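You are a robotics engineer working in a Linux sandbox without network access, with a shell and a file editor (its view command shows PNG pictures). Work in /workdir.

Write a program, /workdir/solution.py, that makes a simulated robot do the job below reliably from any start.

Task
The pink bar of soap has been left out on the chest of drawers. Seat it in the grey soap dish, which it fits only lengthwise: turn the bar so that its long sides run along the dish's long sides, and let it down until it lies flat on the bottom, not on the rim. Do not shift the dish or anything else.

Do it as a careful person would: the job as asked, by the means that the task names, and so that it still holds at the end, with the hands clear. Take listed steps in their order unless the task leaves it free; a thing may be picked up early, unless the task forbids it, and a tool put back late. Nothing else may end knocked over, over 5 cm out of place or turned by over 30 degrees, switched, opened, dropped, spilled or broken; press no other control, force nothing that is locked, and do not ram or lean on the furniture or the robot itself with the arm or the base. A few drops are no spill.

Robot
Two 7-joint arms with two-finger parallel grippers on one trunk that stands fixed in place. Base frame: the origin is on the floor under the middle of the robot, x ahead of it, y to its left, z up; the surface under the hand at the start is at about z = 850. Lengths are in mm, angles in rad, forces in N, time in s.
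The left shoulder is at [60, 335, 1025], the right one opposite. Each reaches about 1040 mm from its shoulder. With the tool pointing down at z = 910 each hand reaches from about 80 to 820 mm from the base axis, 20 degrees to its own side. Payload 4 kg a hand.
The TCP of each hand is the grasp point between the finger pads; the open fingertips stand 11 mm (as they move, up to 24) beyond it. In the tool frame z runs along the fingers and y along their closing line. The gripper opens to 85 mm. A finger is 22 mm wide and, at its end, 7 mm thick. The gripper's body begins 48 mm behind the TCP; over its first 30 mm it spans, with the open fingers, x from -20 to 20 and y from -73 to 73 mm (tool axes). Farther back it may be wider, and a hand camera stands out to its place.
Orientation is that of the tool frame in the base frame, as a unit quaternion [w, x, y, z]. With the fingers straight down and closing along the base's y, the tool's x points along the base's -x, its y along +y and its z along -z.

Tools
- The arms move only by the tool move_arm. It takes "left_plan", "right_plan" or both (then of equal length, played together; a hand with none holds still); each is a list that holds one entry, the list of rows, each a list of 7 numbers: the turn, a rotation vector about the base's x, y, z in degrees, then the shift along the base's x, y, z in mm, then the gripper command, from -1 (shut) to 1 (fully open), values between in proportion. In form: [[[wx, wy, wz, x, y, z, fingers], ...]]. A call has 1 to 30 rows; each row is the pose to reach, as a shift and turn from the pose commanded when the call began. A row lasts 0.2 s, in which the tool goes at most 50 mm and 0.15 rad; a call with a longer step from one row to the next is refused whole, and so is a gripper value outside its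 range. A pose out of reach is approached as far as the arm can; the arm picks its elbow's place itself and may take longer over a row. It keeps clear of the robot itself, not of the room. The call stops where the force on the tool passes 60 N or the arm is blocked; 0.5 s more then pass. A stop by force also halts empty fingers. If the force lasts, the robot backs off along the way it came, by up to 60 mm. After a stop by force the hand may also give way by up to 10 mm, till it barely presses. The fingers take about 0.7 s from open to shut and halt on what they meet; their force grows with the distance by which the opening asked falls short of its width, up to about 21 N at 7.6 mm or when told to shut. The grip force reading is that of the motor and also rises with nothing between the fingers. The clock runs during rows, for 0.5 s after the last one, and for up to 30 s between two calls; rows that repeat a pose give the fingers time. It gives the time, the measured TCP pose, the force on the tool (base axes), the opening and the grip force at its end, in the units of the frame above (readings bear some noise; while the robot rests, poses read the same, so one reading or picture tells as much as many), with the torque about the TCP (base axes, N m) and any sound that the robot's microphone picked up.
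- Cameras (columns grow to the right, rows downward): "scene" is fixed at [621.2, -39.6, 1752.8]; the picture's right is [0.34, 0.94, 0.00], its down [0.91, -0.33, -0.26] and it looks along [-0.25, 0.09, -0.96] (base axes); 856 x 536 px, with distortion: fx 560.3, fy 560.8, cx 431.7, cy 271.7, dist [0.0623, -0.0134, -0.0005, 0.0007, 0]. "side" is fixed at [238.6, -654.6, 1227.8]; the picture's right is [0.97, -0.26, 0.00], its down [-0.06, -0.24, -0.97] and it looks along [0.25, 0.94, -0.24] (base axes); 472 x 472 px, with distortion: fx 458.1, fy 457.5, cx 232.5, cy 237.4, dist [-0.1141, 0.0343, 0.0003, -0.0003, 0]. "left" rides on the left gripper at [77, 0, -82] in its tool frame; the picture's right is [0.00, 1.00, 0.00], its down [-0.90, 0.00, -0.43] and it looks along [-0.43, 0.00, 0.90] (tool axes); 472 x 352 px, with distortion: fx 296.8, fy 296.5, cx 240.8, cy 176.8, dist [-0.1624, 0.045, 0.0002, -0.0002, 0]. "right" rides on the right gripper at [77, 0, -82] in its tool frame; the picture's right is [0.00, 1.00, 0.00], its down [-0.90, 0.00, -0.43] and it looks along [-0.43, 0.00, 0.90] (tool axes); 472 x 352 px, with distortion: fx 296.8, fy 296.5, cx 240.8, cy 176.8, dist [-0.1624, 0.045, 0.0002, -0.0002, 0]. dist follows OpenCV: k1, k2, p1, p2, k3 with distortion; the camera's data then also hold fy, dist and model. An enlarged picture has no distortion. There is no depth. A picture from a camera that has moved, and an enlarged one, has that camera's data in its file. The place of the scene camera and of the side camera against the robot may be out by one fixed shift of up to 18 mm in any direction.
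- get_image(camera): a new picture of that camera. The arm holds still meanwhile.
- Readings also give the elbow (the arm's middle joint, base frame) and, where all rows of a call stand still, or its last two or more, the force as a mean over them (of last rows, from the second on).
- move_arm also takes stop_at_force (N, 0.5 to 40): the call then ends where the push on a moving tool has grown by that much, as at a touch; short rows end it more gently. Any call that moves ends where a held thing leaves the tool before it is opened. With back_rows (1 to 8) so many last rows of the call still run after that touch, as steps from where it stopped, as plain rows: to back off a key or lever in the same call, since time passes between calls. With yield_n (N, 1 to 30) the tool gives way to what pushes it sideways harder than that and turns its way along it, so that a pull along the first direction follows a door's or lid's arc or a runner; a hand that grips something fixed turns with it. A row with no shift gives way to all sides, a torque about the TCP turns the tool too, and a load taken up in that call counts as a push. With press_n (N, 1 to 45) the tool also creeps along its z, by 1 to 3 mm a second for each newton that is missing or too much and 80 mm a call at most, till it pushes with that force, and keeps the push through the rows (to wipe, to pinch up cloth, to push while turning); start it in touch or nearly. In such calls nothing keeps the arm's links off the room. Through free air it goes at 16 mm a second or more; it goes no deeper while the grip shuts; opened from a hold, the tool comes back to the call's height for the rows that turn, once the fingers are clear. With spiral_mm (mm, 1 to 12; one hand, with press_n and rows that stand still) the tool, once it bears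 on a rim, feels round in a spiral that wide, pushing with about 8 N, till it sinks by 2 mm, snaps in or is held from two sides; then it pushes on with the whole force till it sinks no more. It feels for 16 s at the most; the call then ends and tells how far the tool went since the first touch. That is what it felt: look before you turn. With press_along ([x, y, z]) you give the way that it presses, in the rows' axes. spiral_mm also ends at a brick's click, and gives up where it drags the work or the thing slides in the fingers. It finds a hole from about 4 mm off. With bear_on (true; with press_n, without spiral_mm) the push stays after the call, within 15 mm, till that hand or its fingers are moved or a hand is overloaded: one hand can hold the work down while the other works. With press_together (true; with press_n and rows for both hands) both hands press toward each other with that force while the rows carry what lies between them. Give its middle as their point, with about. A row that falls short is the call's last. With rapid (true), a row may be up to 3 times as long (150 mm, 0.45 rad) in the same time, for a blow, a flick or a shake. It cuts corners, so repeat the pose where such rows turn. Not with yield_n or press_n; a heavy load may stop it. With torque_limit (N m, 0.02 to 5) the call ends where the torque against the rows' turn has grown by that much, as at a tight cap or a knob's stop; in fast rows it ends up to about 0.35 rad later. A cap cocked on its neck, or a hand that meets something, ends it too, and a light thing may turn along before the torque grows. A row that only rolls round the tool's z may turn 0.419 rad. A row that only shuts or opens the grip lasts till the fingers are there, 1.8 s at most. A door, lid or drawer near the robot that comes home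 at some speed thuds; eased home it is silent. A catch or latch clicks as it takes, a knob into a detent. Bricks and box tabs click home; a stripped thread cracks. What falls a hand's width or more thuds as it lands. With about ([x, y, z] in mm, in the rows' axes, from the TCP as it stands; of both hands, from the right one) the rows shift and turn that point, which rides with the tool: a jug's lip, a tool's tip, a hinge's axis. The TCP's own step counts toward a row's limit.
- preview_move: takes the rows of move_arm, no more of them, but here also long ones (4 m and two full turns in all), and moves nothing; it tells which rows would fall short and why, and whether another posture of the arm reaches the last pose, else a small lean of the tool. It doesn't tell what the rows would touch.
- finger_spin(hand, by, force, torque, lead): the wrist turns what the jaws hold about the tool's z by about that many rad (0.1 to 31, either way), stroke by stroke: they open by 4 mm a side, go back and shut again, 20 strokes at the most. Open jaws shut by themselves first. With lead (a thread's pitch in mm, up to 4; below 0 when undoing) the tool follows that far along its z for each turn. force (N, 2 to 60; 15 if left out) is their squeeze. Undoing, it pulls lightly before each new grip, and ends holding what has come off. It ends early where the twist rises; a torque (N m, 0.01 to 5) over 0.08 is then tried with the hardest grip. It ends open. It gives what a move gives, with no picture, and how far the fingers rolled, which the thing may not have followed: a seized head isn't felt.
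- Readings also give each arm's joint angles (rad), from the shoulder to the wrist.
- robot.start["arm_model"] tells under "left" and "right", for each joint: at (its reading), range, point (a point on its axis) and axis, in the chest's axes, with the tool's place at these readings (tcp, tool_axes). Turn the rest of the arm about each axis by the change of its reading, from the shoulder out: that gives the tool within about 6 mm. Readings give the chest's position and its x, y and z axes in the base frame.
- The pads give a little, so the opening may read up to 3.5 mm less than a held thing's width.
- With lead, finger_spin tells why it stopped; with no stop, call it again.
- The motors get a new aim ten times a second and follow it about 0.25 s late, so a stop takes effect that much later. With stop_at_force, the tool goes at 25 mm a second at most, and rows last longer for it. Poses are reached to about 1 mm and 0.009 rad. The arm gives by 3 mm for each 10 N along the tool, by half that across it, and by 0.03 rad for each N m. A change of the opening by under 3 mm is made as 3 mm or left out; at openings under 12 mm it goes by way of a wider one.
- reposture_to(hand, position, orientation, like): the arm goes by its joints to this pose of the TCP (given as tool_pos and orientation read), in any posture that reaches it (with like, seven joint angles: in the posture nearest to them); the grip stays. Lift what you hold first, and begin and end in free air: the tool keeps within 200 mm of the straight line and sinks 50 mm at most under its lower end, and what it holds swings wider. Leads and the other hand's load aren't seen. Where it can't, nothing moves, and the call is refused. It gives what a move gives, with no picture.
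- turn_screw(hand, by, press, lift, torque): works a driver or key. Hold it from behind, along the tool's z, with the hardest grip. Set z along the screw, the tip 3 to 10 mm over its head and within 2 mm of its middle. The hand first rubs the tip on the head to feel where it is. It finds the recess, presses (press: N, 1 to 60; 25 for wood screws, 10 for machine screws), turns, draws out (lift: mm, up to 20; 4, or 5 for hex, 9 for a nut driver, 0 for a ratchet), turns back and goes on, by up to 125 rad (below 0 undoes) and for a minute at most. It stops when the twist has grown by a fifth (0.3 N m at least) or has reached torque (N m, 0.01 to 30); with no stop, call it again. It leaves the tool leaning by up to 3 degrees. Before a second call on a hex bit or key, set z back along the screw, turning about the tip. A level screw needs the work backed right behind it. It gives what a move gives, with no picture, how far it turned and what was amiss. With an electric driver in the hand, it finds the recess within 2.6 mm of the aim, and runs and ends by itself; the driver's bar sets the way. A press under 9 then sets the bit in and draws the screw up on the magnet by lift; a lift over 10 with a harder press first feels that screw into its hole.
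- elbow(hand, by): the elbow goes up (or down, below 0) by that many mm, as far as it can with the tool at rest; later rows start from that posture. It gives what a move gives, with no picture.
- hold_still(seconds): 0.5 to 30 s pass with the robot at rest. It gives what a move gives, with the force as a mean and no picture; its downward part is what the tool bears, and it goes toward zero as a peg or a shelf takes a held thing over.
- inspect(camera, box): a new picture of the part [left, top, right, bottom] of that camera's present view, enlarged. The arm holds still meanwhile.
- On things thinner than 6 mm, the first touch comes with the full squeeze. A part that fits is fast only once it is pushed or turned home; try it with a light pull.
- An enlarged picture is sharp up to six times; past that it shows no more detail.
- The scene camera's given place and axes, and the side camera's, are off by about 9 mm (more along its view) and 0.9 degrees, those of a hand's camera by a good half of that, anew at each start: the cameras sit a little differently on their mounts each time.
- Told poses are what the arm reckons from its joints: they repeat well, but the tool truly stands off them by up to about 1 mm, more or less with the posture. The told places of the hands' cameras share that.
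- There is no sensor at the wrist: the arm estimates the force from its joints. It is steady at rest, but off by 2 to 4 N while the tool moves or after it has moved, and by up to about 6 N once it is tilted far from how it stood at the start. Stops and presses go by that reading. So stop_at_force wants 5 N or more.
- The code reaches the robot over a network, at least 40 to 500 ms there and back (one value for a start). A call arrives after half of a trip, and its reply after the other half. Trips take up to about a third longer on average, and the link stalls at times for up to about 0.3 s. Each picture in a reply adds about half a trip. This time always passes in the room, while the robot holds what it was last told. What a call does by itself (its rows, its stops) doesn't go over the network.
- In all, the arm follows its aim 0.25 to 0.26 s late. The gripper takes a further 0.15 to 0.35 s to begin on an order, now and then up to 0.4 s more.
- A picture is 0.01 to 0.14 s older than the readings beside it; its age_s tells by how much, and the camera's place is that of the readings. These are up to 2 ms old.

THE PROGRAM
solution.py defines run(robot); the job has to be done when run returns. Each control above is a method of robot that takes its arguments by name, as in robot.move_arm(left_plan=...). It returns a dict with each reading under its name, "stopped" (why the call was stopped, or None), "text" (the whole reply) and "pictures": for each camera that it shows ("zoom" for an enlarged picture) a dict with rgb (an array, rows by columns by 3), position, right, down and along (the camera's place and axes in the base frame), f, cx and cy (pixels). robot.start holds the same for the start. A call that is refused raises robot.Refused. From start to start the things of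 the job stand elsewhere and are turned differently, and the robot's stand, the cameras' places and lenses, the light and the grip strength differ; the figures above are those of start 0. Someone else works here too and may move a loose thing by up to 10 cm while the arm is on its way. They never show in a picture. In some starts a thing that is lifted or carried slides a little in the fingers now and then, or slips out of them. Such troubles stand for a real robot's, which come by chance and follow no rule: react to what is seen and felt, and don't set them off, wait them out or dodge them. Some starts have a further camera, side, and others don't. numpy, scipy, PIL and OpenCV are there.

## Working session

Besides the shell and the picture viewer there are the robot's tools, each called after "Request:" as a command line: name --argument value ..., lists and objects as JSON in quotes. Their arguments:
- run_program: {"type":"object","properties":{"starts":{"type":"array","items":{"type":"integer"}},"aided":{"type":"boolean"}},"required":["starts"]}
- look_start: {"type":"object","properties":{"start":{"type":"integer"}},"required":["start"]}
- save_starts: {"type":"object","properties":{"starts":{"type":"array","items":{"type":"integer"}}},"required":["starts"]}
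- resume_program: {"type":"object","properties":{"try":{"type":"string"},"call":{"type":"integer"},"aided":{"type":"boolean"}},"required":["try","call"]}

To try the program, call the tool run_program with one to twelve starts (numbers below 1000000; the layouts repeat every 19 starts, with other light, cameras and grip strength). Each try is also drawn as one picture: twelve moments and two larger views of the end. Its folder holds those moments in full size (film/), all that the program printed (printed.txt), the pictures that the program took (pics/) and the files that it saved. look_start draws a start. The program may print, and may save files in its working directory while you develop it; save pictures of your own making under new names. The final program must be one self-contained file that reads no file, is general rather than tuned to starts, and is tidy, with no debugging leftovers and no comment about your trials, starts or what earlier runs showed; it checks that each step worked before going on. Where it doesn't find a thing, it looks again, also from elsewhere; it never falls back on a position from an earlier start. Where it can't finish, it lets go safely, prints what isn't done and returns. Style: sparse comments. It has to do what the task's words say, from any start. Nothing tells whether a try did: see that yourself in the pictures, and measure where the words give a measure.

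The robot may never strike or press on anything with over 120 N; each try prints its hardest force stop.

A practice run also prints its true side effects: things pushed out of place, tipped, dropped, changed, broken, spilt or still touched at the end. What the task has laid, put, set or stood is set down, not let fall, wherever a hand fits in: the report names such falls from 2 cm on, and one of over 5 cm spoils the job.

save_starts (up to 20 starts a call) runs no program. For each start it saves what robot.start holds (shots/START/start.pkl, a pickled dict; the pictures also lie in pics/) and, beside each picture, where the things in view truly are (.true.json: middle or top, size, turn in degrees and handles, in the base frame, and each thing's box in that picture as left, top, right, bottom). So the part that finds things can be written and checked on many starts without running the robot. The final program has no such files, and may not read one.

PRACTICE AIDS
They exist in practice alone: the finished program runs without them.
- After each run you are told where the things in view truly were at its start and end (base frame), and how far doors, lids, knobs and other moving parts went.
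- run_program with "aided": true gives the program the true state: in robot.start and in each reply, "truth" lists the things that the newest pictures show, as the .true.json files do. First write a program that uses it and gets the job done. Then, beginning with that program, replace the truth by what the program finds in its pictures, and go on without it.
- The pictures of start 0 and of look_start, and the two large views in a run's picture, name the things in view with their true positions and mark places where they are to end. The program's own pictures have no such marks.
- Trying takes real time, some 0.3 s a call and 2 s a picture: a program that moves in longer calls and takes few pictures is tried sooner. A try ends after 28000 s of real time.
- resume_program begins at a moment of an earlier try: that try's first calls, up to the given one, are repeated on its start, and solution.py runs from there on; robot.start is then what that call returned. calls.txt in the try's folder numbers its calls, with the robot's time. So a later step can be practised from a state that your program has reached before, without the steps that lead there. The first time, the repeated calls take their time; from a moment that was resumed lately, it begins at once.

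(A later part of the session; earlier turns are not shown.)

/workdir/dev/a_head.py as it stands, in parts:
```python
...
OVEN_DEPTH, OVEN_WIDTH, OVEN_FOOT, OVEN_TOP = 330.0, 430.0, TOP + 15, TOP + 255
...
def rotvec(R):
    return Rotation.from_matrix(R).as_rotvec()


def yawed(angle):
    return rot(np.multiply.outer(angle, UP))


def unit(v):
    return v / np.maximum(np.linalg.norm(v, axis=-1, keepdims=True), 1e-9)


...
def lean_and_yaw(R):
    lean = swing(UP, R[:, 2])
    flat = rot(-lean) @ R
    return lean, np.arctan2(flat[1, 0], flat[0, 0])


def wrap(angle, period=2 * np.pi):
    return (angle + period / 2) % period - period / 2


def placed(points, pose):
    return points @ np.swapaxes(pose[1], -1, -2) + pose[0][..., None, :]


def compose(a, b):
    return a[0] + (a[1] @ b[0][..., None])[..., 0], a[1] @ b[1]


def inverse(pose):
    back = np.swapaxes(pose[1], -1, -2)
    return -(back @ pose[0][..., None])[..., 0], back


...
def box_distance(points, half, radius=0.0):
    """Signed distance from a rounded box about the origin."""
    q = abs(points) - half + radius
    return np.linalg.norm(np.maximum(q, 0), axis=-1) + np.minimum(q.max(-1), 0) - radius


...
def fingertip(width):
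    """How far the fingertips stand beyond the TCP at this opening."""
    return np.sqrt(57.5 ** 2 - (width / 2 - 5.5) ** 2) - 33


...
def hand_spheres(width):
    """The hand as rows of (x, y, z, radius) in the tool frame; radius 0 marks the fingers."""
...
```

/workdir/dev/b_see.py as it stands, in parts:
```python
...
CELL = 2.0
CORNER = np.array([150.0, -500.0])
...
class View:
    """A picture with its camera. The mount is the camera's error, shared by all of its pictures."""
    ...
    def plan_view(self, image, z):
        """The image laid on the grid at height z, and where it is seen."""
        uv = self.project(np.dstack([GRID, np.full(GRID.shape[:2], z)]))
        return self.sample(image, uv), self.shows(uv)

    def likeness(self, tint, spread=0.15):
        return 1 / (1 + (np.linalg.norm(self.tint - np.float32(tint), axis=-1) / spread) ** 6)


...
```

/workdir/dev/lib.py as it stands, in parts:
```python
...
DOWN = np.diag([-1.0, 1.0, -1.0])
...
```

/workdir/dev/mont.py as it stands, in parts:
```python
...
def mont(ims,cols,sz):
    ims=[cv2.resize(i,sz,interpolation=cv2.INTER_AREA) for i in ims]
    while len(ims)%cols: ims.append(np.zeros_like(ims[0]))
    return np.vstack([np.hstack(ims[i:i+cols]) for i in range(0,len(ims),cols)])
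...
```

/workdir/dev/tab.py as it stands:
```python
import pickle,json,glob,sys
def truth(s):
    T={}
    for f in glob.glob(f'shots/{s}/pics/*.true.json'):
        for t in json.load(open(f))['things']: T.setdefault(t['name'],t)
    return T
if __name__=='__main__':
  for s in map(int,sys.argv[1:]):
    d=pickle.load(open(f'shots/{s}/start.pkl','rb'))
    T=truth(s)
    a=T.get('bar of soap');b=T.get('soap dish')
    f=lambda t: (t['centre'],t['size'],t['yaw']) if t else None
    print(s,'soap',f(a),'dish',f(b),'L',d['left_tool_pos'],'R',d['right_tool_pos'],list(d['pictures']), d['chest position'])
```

View /workdir/dev/m.png

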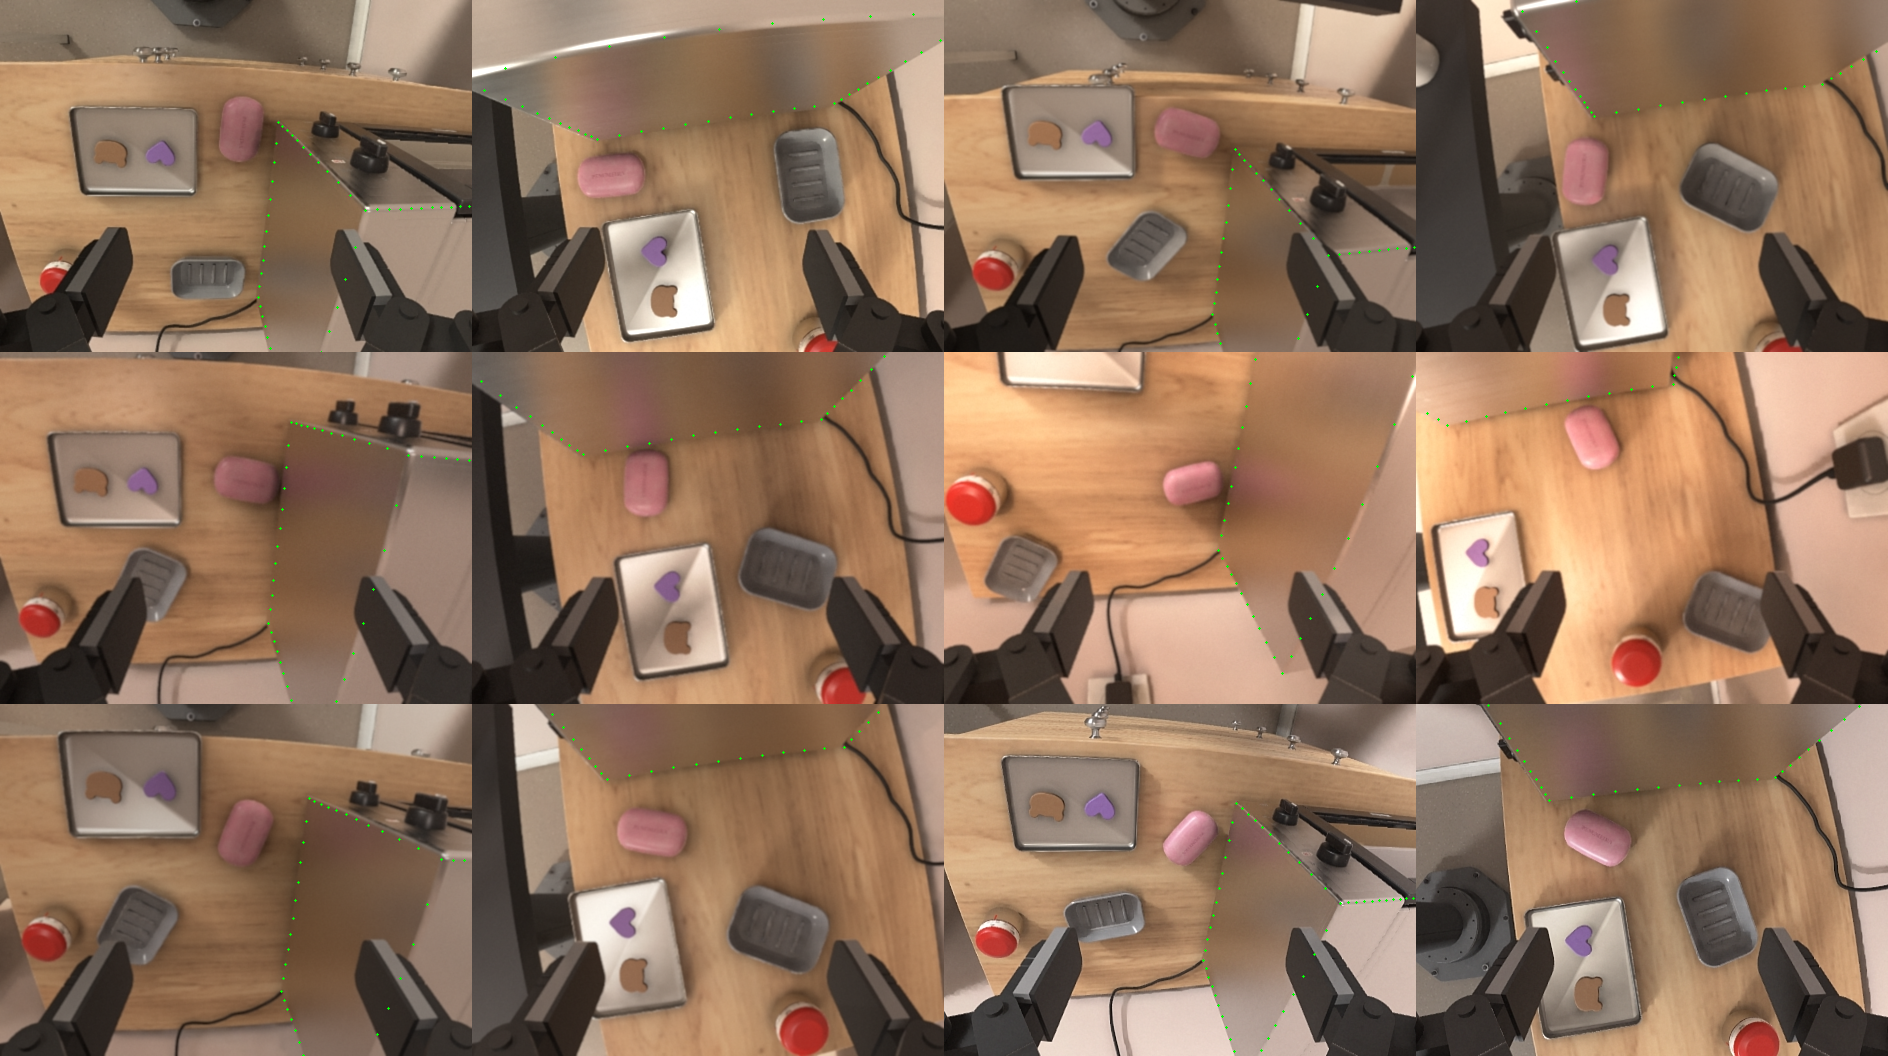

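```bash
cd /workdir; cat > dev/t_oven2.py <<'E'
import pickle,sys,time,glob
exec(open('dev/a_head.py').read()+open('dev/b_see.py').read()+open('dev/c_room.py').read())
sys.path.insert(0,'dev'); from mont import mont
from tab import truth
ims=[]
for s in list(range(19))+[100]:
    d=pickle.load(open(f'shots/{s}/start.pkl','rb')); T=truth(s)
    c=np.array(T['mini oven temperature dial']['centre'][:2])+[15,-33]
    v=View(d['pictures']['scene'],np.zeros(6))
    im,seen=v.plan_view(d['pictures']['scene']['rgb'][:,:,::-1].copy(),OVEN_TOP); im=im*seen[...,None]
    i,j=((c-CORNER)/CELL).astype(int)
    im=np.ascontiguousarray(im)
    for p in ((j,i),(j,i+165),(j+215,i)): cv2.circle(im,tuple(map(int,p)),3,(0,255,0),-1)
    im=np.pad(im,((100,100),(100,200),(0,0)))[i+100-70:i+100+230,j+100-130:j+100+240]; ims.append(im)
cv2.imwrite('dev/m.png',mont(ims,5,(370,300)))
E
python3 dev/t_oven2.py
```

```text
(no output)
```

View /workdir/dev/m.png

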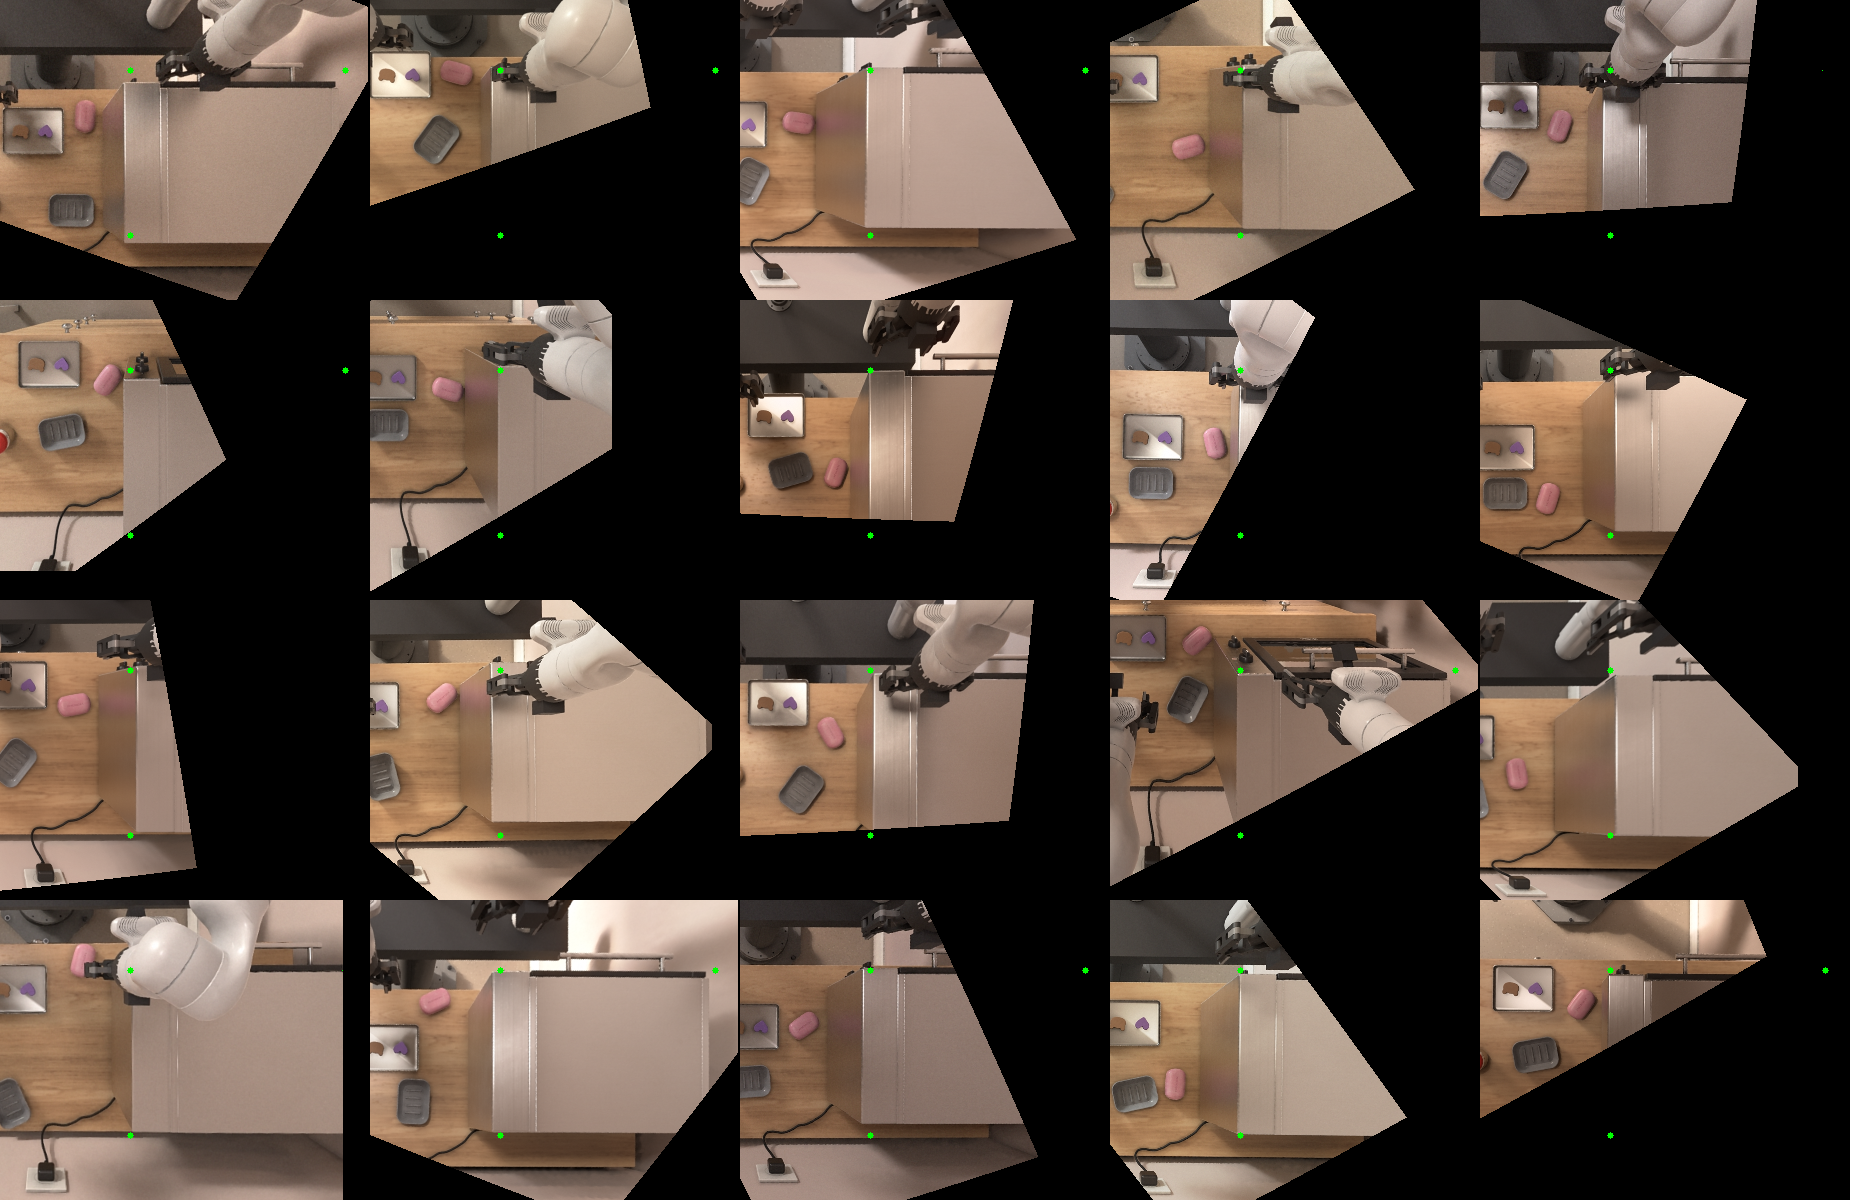

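```bash
cd /workdir/dev; cat > c_room.py <<'E'
# ---------------------------------------------------------------- the room

def oven_side(views, least):
    """The y of the oven's side wall, from its top and bottom edges; None if they don't stand out."""
    return None


def dish_gap(points, dish):
    """Distance from the dish's flared wall and its ribs."""
    local = placed(points, inverse(dish))
    below = np.clip(RIM - points[..., 2], 0, RIM - TOP)
    wall = box_distance(local[..., :2], DISH.half[:2], DISH.corner) + 0.42 * below
    side = np.maximum(abs(wall + 1.2) - 1.2, points[..., 2] - RIM)
    return np.where(wall < 0, np.minimum(side, points[..., 2] - RIBS), side)


class Room:
    """What the hand must keep clear of: the oven, the wall behind the chest and whatever isn't bare wood."""

    LOW, TALL = TOP + 15, TOP + 58
    RED = (0.92, 0.15)

    def __init__(self, views, side, dish):
        self.side = side
        wood = bar = red = np.zeros(GRID.shape[:2], bool)
        for view in views:
            wood, bar, red = (mask | self.covered(view, *kind) for mask, kind in (
                (wood, ((0, 0), 0.16, TOP + 8)), (bar, (SOAP.tint, 0.18, TOP + 8)), (red, (self.RED, 0.4, TOP + 50))))
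        beside = GRID[..., 1] < side
        self.back = GRID[(wood & beside).sum(1) * CELL > 60, 0, 0].max()
        own = box_distance((GRID - dish[0][:2]) @ dish[1][:2, :2], DISH.half[:2], DISH.corner) < 8
        _, parts = cv2.connectedComponents((wood | bar | own).astype(np.uint8), connectivity=4)
        free = self.opened(parts == np.bincount(parts[parts > 0]).argmax(), True)
        self.low = distance_transform_edt(free | ~beside) * CELL
        self.tall = distance_transform_edt(~self.opened(red & beside, False)) * CELL - 6

    @staticmethod
    def covered(view, tint, spread, z):
        like, seen = view.plan_view(view.likeness(tint, spread), z)
        return seen & (like > 0.5)

    @staticmethod
    def opened(mask, fill):
        kind = cv2.MORPH_CLOSE if fill else cv2.MORPH_OPEN
        return cv2.morphologyEx(mask.astype(np.uint8), kind, np.ones((3, 3), np.uint8)) > 0

    def gap(self, points):
        x, y, z = np.moveaxis(points, -1, 0)
        i, j = np.moveaxis(np.clip((points[..., :2] - CORNER) / CELL + 0.5, 0, np.array(self.low.shape) - 1), -1, 0)
        cell = i.astype(int), j.astype(int)
        oven = np.maximum(self.side - y, z - OVEN_TOP) - 3
        wall = self.back - x - 35 * (z > TOP + 150)
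        clutter = np.minimum(np.maximum(self.low[cell], z - self.LOW), np.maximum(self.tall[cell], z - self.TALL)) - 1
        return np.minimum(np.minimum(oven, wall), clutter)

    def clearance(self, spheres, pose):
        return (self.gap(placed(spheres[:, :3], pose)) - spheres[:, 3]).min(-1)


E
cat > d_arm.py <<'E'
# ---------------------------------------------------------------- the arm

SHOULDER = np.array([60.0, -335.0, 1025.0])
UPPER_ARM, FOREARM, HAND = 420.8, 314.3, 309.5


def posture(pose):
    """With the right elbow up: the wrist's distance from the shoulder, its bend and its roll."""
    across, along = pose[1][..., 1], pose[1][..., 2]
    wrist = pose[0] - HAND * along - SHOULDER
    stretch = np.linalg.norm(wrist, axis=-1, keepdims=True)
    out = wrist / stretch
    foot = (stretch ** 2 + UPPER_ARM ** 2 - FOREARM ** 2) / (2 * stretch)
    elbow = out * foot + unit(UP - out * out[..., 2:]) * np.sqrt(np.maximum(UPPER_ARM ** 2 - foot ** 2, 0))
    forearm = unit(wrist - elbow)
    hinge = np.cross(along, forearm)
    roll = np.arctan2(-np.sum(np.cross(hinge, across) * along, -1), np.sum(hinge * across, -1))
    return stretch[..., 0], np.arccos(np.clip(np.sum(forearm * along, -1), -1, 1)), roll


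def comfortable(pose, reach=728):
    stretch, bend, roll = posture(pose)
    return (stretch < reach) & (bend > 0.3) & (bend < 2.0) & (abs(roll) < 2.75)


def backed(pose, distance):
    return pose[0] - distance * pose[1][..., 2], pose[1]


def raised(pose, height):
    return pose[0] + np.multiply.outer(height, UP), pose[1]


def chosen(poses, index):
    return poses[0][index], poses[1][index]


def joined(paths):
    return np.concatenate([path[0] for path in paths]), np.concatenate([path[1] for path in paths])


def apart(a, b):
    return np.linalg.norm(a[0] - b[0]), np.linalg.norm(rotvec(a[1] @ b[1].T))


def between(a, b, upright=DOWN, long_way=False):
    """Closely spaced poses from a to b. The lean and the yaw of R @ upright change evenly."""
    (lean_a, yaw_a), (lean_b, yaw_b) = lean_and_yaw(a[1] @ upright), lean_and_yaw(b[1] @ upright)
    turn = wrap(yaw_b - yaw_a)
    turn -= long_way * np.copysign(2 * np.pi, turn)
    count = 1 + int(max(np.linalg.norm(b[0] - a[0]) / 2, (abs(turn) + np.linalg.norm(lean_b - lean_a)) / 0.01))
    s = np.arange(1, count + 1)[:, None] / count
    turns = rot(lean_a + s * (lean_b - lean_a)) @ yawed(yaw_a + s[:, 0] * turn) @ upright.T
    return a[0] + s * (b[0] - a[0]), turns


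class Arm:
    def __init__(self, robot, hand):
        self.robot, self.hand, self.state, self.opening = robot, hand, robot.start, 85.0

    @property
    def pose(self):
        w, x, y, z = self.state[f'{self.hand}_orientation']
        return np.array(self.state[f'{self.hand}_tool_pos'], float), Rotation.from_quat([x, y, z, w]).as_matrix()

    @property
    def width(self):
        return self.state[f'{self.hand}_gripper_width']

    def plan(self, path):
        place, turn = self.pose
        fingers = np.full(len(path[0]), self.opening / 42.5 - 1)
        return {f'{self.hand}_plan': [np.c_[rotvec(path[1] @ turn.T) / DEG, path[0] - place, fingers].tolist()]}

    def reaches(self, path):
        rows = np.unique(np.linspace(0, len(path[0]) - 1, 31)[1:].round().astype(int))
        return 'every row is in reach' in self.robot.preview_move(**self.plan(chosen(path, rows)))['text']

    def follow(self, path, pace, **options):
        """Run along the path at so many mm a row. Returns whether the call was stopped."""
        places, turns = joined([(self.pose[0][None], self.pose[1][None]), path])
        steps = np.maximum(np.linalg.norm(np.diff(places, axis=0), axis=1),
                           260 * np.linalg.norm(rotvec(turns[1:] @ np.swapaxes(turns[:-1], 1, 2)), axis=1))
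        rows = np.flatnonzero(np.diff(np.r_[np.floor(np.cumsum(steps / pace)), -1]))
        for part in np.array_split(rows, 1 + (len(rows) - 1) // 30):
            self.state = self.robot.move_arm(**self.plan(chosen(path, part)), **options)
            if self.state['stopped']:
                return True
        return False

    def go(self, goal, pace, **options):
        return self.follow(between(self.pose, goal), pace, **options)

    def grip(self, opening):
        self.opening = opening
        self.state = self.robot.move_arm(**self.plan(between(self.pose, self.pose)))


E
cat > e_plan.py <<'E'
# ---------------------------------------------------------------- planning

APPROACH_OPENING, HOLD_WIDTH, RELEASE_OPENING, DRAG_OPENING, PRESS_OPENING = 70.0, 55.0, 60.0, 38.0, 20.0
GRIP_DEPTH = 4.5
HOVER = 80.0
CARRY_Z = RIM + 29
BAR_SPHERES = np.pad(SOAP.points[::7], ((0, 0), (0, 1)))


def combinations(*ranges):
    return np.array(list(itertools.product(*ranges)), float).T


def about(axis, degrees):
    return rot(np.multiply.outer(degrees * DEG, np.eye(3)[axis]))


def tightness(clearance):
    return np.where(clearance > 0, 0.025 * np.maximum(14 - clearance, 0) ** 2, np.inf)


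def approach_cost(room, dish, pose, opening):
    """What it costs to come in along the tool's axis to these poses; infinite where the hand doesn't fit."""
    spheres = hand_spheres(opening)
    stages = [backed(pose, distance) for distance in (0, 15, HOVER)]
    clearance = np.min([room.clearance(spheres, stage) for stage in stages], 0)
    points = placed(spheres[:, :3], pose)
    low = np.minimum(points[..., 2] - TOP - 2, dish_gap(points, dish)) - spheres[:, 3]
    fits = (low.min(-1) > 0) & comfortable(stages[0]) & comfortable(stages[-1])
    return np.where(fits, tightness(clearance), np.inf)


def side_grips(rolls):
    """Poses of the tool in the bar's frame, closing across the bar, and how awkward each is."""
    flip, pitch, roll = combinations((0, 180), range(-40, 25, 8), rolls)
    turn = about(0, roll) @ about(2, flip) @ DOWN @ about(1, -pitch)
    place = -(fingertip(HOLD_WIDTH) - GRIP_DEPTH) * turn[:, :, 2]
    return (place, turn), 0.001 * pitch ** 2 + 0.1 * np.maximum(pitch, 0) + 0.3 * abs(roll)


def seatings(room, dish, grip):
    """For grips (tool in the bar's frame): tool poses that seat the bar in various ways, and their costs.

    A leaning hand keeps its lower finger off the rim by a slight tilt or shift of the bar, or by letting go early.
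    """
    flip, tilt, shift = combinations((0, 180), (0, -2.5, 2.5, -5, 5), (0, -2.5, 2.5, -5, 5))
    level = yawed(lean_and_yaw(dish[1])[1]) @ about(2, flip)
    bar = np.r_[dish[0][:2], RIBS + SOAP.half[2]] + shift[:, None] * level[:, :, 1], level @ about(0, tilt)
    pose = compose(bar, (grip[0][..., None, :], grip[1][..., None, :, :]))
    spheres = hand_spheres(RELEASE_OPENING)
    fingers = placed(spheres[spheres[:, 3] == 0, :3], pose)
    early = np.full(pose[0].shape[:-1], 99.0)
    for height in (12, 9, 7, 5, 3, 1.5, 0):
        early[dish_gap(fingers + height * UP, dish).min(-1) > -0.5] = height
    cost = tightness(room.clearance(spheres, pose)) + 0.4 * abs(tilt) + 0.3 * abs(shift) + 0.5 * early
    fits = (early < 99) & comfortable(pose) & comfortable(raised(pose, CARRY_Z - RIM), 732)
    return raised(pose, early), np.where(fits, cost, np.inf), early


class Planner:
    def __init__(self, room, dish):
        self.room, self.dish = room, dish
        self.grips, awkward = side_grips((0, -4, 4, -8, 8, -12, 12))
        poses, costs, _ = seatings(room, dish, self.grips)
        self.seat_cost, self.seat_roll = costs + awkward[:, None], posture(poses)[2]
        self.seats = poses

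    def grasps(self, bar):
        """Pairs of (grasp, seat) poses of the tool, with their costs, the best first."""
        poses = compose(bar, self.grips)
        cost = approach_cost(self.room, self.dish, poses, APPROACH_OPENING)[:, None] + self.seat_cost
        cost += 0.3 * abs(posture(poses)[2][:, None] - self.seat_roll)
        best = cost.argmin(1)
        order = [i for i in cost.min(1).argsort() if np.isfinite(cost[i, best[i]])]
        return [(chosen(poses, i), chosen(self.seats, (i, best[i])), cost[i, best[i]]) for i in order]

    def lies_free(self, bars, margin):
        points = placed(BAR_SPHERES[:, :3], bars)
        outside = box_distance(placed(points, inverse(self.dish))[..., :2], DISH.half[:2], DISH.corner)
        return np.minimum(self.room.gap(points * [1, 1, 0] + TOP * UP), outside).min(-1) > margin

    def spots(self, bar, reach, turns):
        """Level poses near the bar's that keep off the chest's front edge, the easiest to slide to first."""
        x, y, turn = combinations(*[np.linspace(-reach, reach, 17)] * 2, turns)
        level = yawed(lean_and_yaw(bar[1])[1])
        shift = np.c_[x, y, 0 * x] @ level.T
        poses = np.r_[bar[0][:2], TOP + SOAP.half[2]] + shift, level @ about(2, turn)
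        effort = 0.02 * np.hypot(x, 3 * y) + 0.03 * abs(turn)
        fine = self.lies_free(poses, 6) & (poses[0][:, 0] > min(bar[0][0], self.dish[0][0]) - 1)
        return [(chosen(poses, i), effort[i]) for i in effort.argsort() if fine[i]]

    def drags(self, bar):
        """Ways to slide the bar by its top to where it can be gripped: (first pose, last pose, cost)."""
        flip, lean = combinations((90, 270), (-36, -30, -24, -18, -12, 0, 12, 18, 24, 30, 36))
        turn = about(2, flip) @ DOWN @ about(1, -lean)
        heel = np.c_[8 * np.sign(lean), 0 * lean, np.full(len(lean), fingertip(DRAG_OPENING))]
        found = []
        for goal, effort in self.spots(bar, 80, range(-60, 61, 15)):
            if len(found) > 12:
                break
            if not self.lies_free(between(bar, goal, np.eye(3)), -1).all():
                continue
            grasps = self.grasps(goal)
            if not grasps:
                continue
            way = unit((goal[0] - bar[0]) @ bar[1])
            touch = np.array([0, -8 * way[1], SOAP.half[2]])
            press = touch - (turn @ heel[..., None])[..., 0], turn
            first, last = compose(bar, press), compose(goal, press)
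            cost = sum(approach_cost(self.room, self.dish, pose, DRAG_OPENING) for pose in (first, last))
            cost += 0.02 * abs(lean) + 0.05 * np.maximum(lean, 0) + 9 * (abs(posture(first)[2] - posture(last)[2]) > 2)
            best = cost.argmin()
            if np.isfinite(cost[best]):
                found.append((chosen(first, best), chosen(last, best), cost[best] + effort + 2 * grasps[0][2]))
        return sorted(found, key=lambda way: way[2])


E
cat > t_plan.py <<'E'
import pickle,sys,time,glob
exec(''.join(open(f'dev/{f}.py').read() for f in ('a_head','b_see','c_room','d_arm','e_plan')))
sys.path.insert(0,'dev')
from tab import truth
np.set_printoptions(precision=0,suppress=True,linewidth=200)
def P(t): return np.array(t['centre'],float),yawed(t['yaw']*DEG)
def desc(bar,pose):
    R=bar[1].T@pose[1]; return f"cam_up {np.degrees(np.arcsin(R[2,0])):3.0f} roll {np.degrees(np.arcsin(R[2,1])):3.0f} reach {posture(pose)[0]:.0f} q7 {posture(pose)[2]:.1f}"
for s in range(19):
    T=truth(s); c=np.array(T['mini oven temperature dial']['centre'][:2])+[15,-33]
    bar,dish,tin=P(T['bar of soap']),P(T['soap dish']),P(T['small baking tin'])
    room=Room.__new__(Room); room.side=c[1]; room.back=c[0]+435
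    room.low=np.maximum(0,box_distance((GRID-tin[0][:2])@tin[1][:2,:2],np.array([87,67])))
    room.tall=np.linalg.norm(GRID-tin[0][:2]-[200,-130],axis=-1)-33
    t0=time.time(); pl=Planner(room,dish); g=pl.grasps(bar)
    if g:
        a,b,cost=g[0]; G=compose(inverse(bar),a); B=compose(b,inverse(G)); L=compose(inverse(dish),B)
        print(s,f'cost {cost:.1f}',desc(bar,a),f'clr {room.clearance(hand_spheres(70),a):.0f} |',desc(dish,b),f'clr {room.clearance(hand_spheres(60),b):.0f}','shift %.1f early %.1f'%(L[0][1],L[0][2]-12),'%.1fs'%(time.time()-t0))
    if not g or g[0][2]>4:
        d=pl.drags(bar)
        if d:
            a,b,cost=d[0]; B=compose(b,compose(inverse(a),bar)); L=compose(inverse(bar),B)
            print(s,f'  drag {cost:.1f}',desc(bar,a),L[0],'%.0f'%(lean_and_yaw(L[1])[1]/DEG),'then %.1f'%pl.grasps(B)[0][2],'%.1fs'%(time.time()-t0))
        else: print(s,'no drag')
E
cd ..; python3 dev/t_plan.py
```

```text
0   drag 10.0 cam_up  36 roll   0 reach 425 q7 1.8 [20. -0. -0.] 45 then 3.8 0.6s
1 cost 0.9 cam_up  24 roll   0 reach 409 q7 1.1 clr 14 | cam_up  24 roll   0 reach 671 q7 2.2 clr 69 shift 0.0 early -0.0 0.2s
2 cost 2.7 cam_up  32 roll   0 reach 469 q7 1.6 clr 14 | cam_up  32 roll   0 reach 561 q7 -1.6 clr 37 shift -0.0 early 1.5 0.2s
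3 cost 2.6 cam_up  40 roll   0 reach 658 q7 1.8 clr 40 | cam_up  40 roll   0 reach 600 q7 -1.6 clr 17 shift 0.0 early -0.0 0.2s
4 cost 1.2 cam_up   0 roll   0 reach 601 q7 -1.2 clr 7 | cam_up   0 roll   0 reach 620 q7 -1.0 clr 33 shift 0.0 early -0.0 0.2s
5 cost 5.1 cam_up  16 roll  12 reach 711 q7 2.1 clr 13 | cam_up  15 roll  15 reach 716 q7 1.6 clr 46 shift 0.0 early -0.0 0.2s
5   drag 10.7 cam_up  30 roll   0 reach 590 q7 0.7 [10. -0. -0.] -0 then 4.9 0.3s
6 cost 1.8 cam_up  40 roll   0 reach 643 q7 0.9 clr 28 | cam_up  40 roll   0 reach 668 q7 1.5 clr 14 shift -0.0 early -0.0 0.2s
7   drag 8.7 cam_up  36 roll   0 reach 565 q7 1.1 [10.  0. -0.] -30 then 3.4 0.4s
8   drag 6.3 cam_up  36 roll   0 reach 692 q7 1.3 [ -0. -30.  -0.] -0 then 1.7 0.5s
9 cost 1.0 cam_up  16 roll   0 reach 694 q7 -1.0 clr 10 | cam_up  16 roll   0 reach 719 q7 -2.1 clr 16 shift 0.0 early -0.0 0.2s
10 cost 1.2 cam_up  -8 roll   0 reach 603 q7 -2.2 clr 15 | cam_up  -8 roll   0 reach 652 q7 -1.1 clr 30 shift 0.0 early -0.0 0.2s
11 cost 2.9 cam_up  24 roll   4 reach 537 q7 1.9 clr 10 | cam_up  24 roll   4 reach 508 q7 -0.6 clr 60 shift 0.0 early -0.0 0.2s
12 cost 0.5 cam_up  16 roll   0 reach 505 q7 -0.5 clr 16 | cam_up  16 roll   0 reach 625 q7 -1.5 clr 38 shift 0.0 early -0.0 0.2s
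13 cost 2.2 cam_up  32 roll   4 reach 528 q7 2.2 clr 15 | cam_up  32 roll   4 reach 722 q7 2.2 clr 20 shift 0.0 early -0.0 0.2s
14 cost 0.1 cam_up   0 roll   0 reach 653 q7 -0.6 clr 36 | cam_up   0 roll   0 reach 630 q7 -0.3 clr 46 shift 0.0 early -0.0 0.2s
15 cost 2.5 cam_up  32 roll   0 reach 593 q7 2.3 clr 12 | cam_up  32 roll   0 reach 524 q7 0.3 clr 15 shift -2.5 early -0.0 0.2s
16 cost 0.4 cam_up   0 roll   0 reach 506 q7 -2.0 clr 27 | cam_up   0 roll   0 reach 685 q7 -0.5 clr 57 shift 0.0 early -0.0 0.2s
17 cost 0.6 cam_up  24 roll   0 reach 608 q7 1.9 clr 18 | cam_up  24 roll   0 reach 637 q7 1.6 clr 23 shift -0.0 early -0.0 0.2s
18 cost 3.4 cam_up   8 roll  -8 reach 630 q7 -0.8 clr 9 | cam_up   8 roll  -8 reach 627 q7 -2.1 clr 59 shift 0.0 early -0.0 0.2s
```

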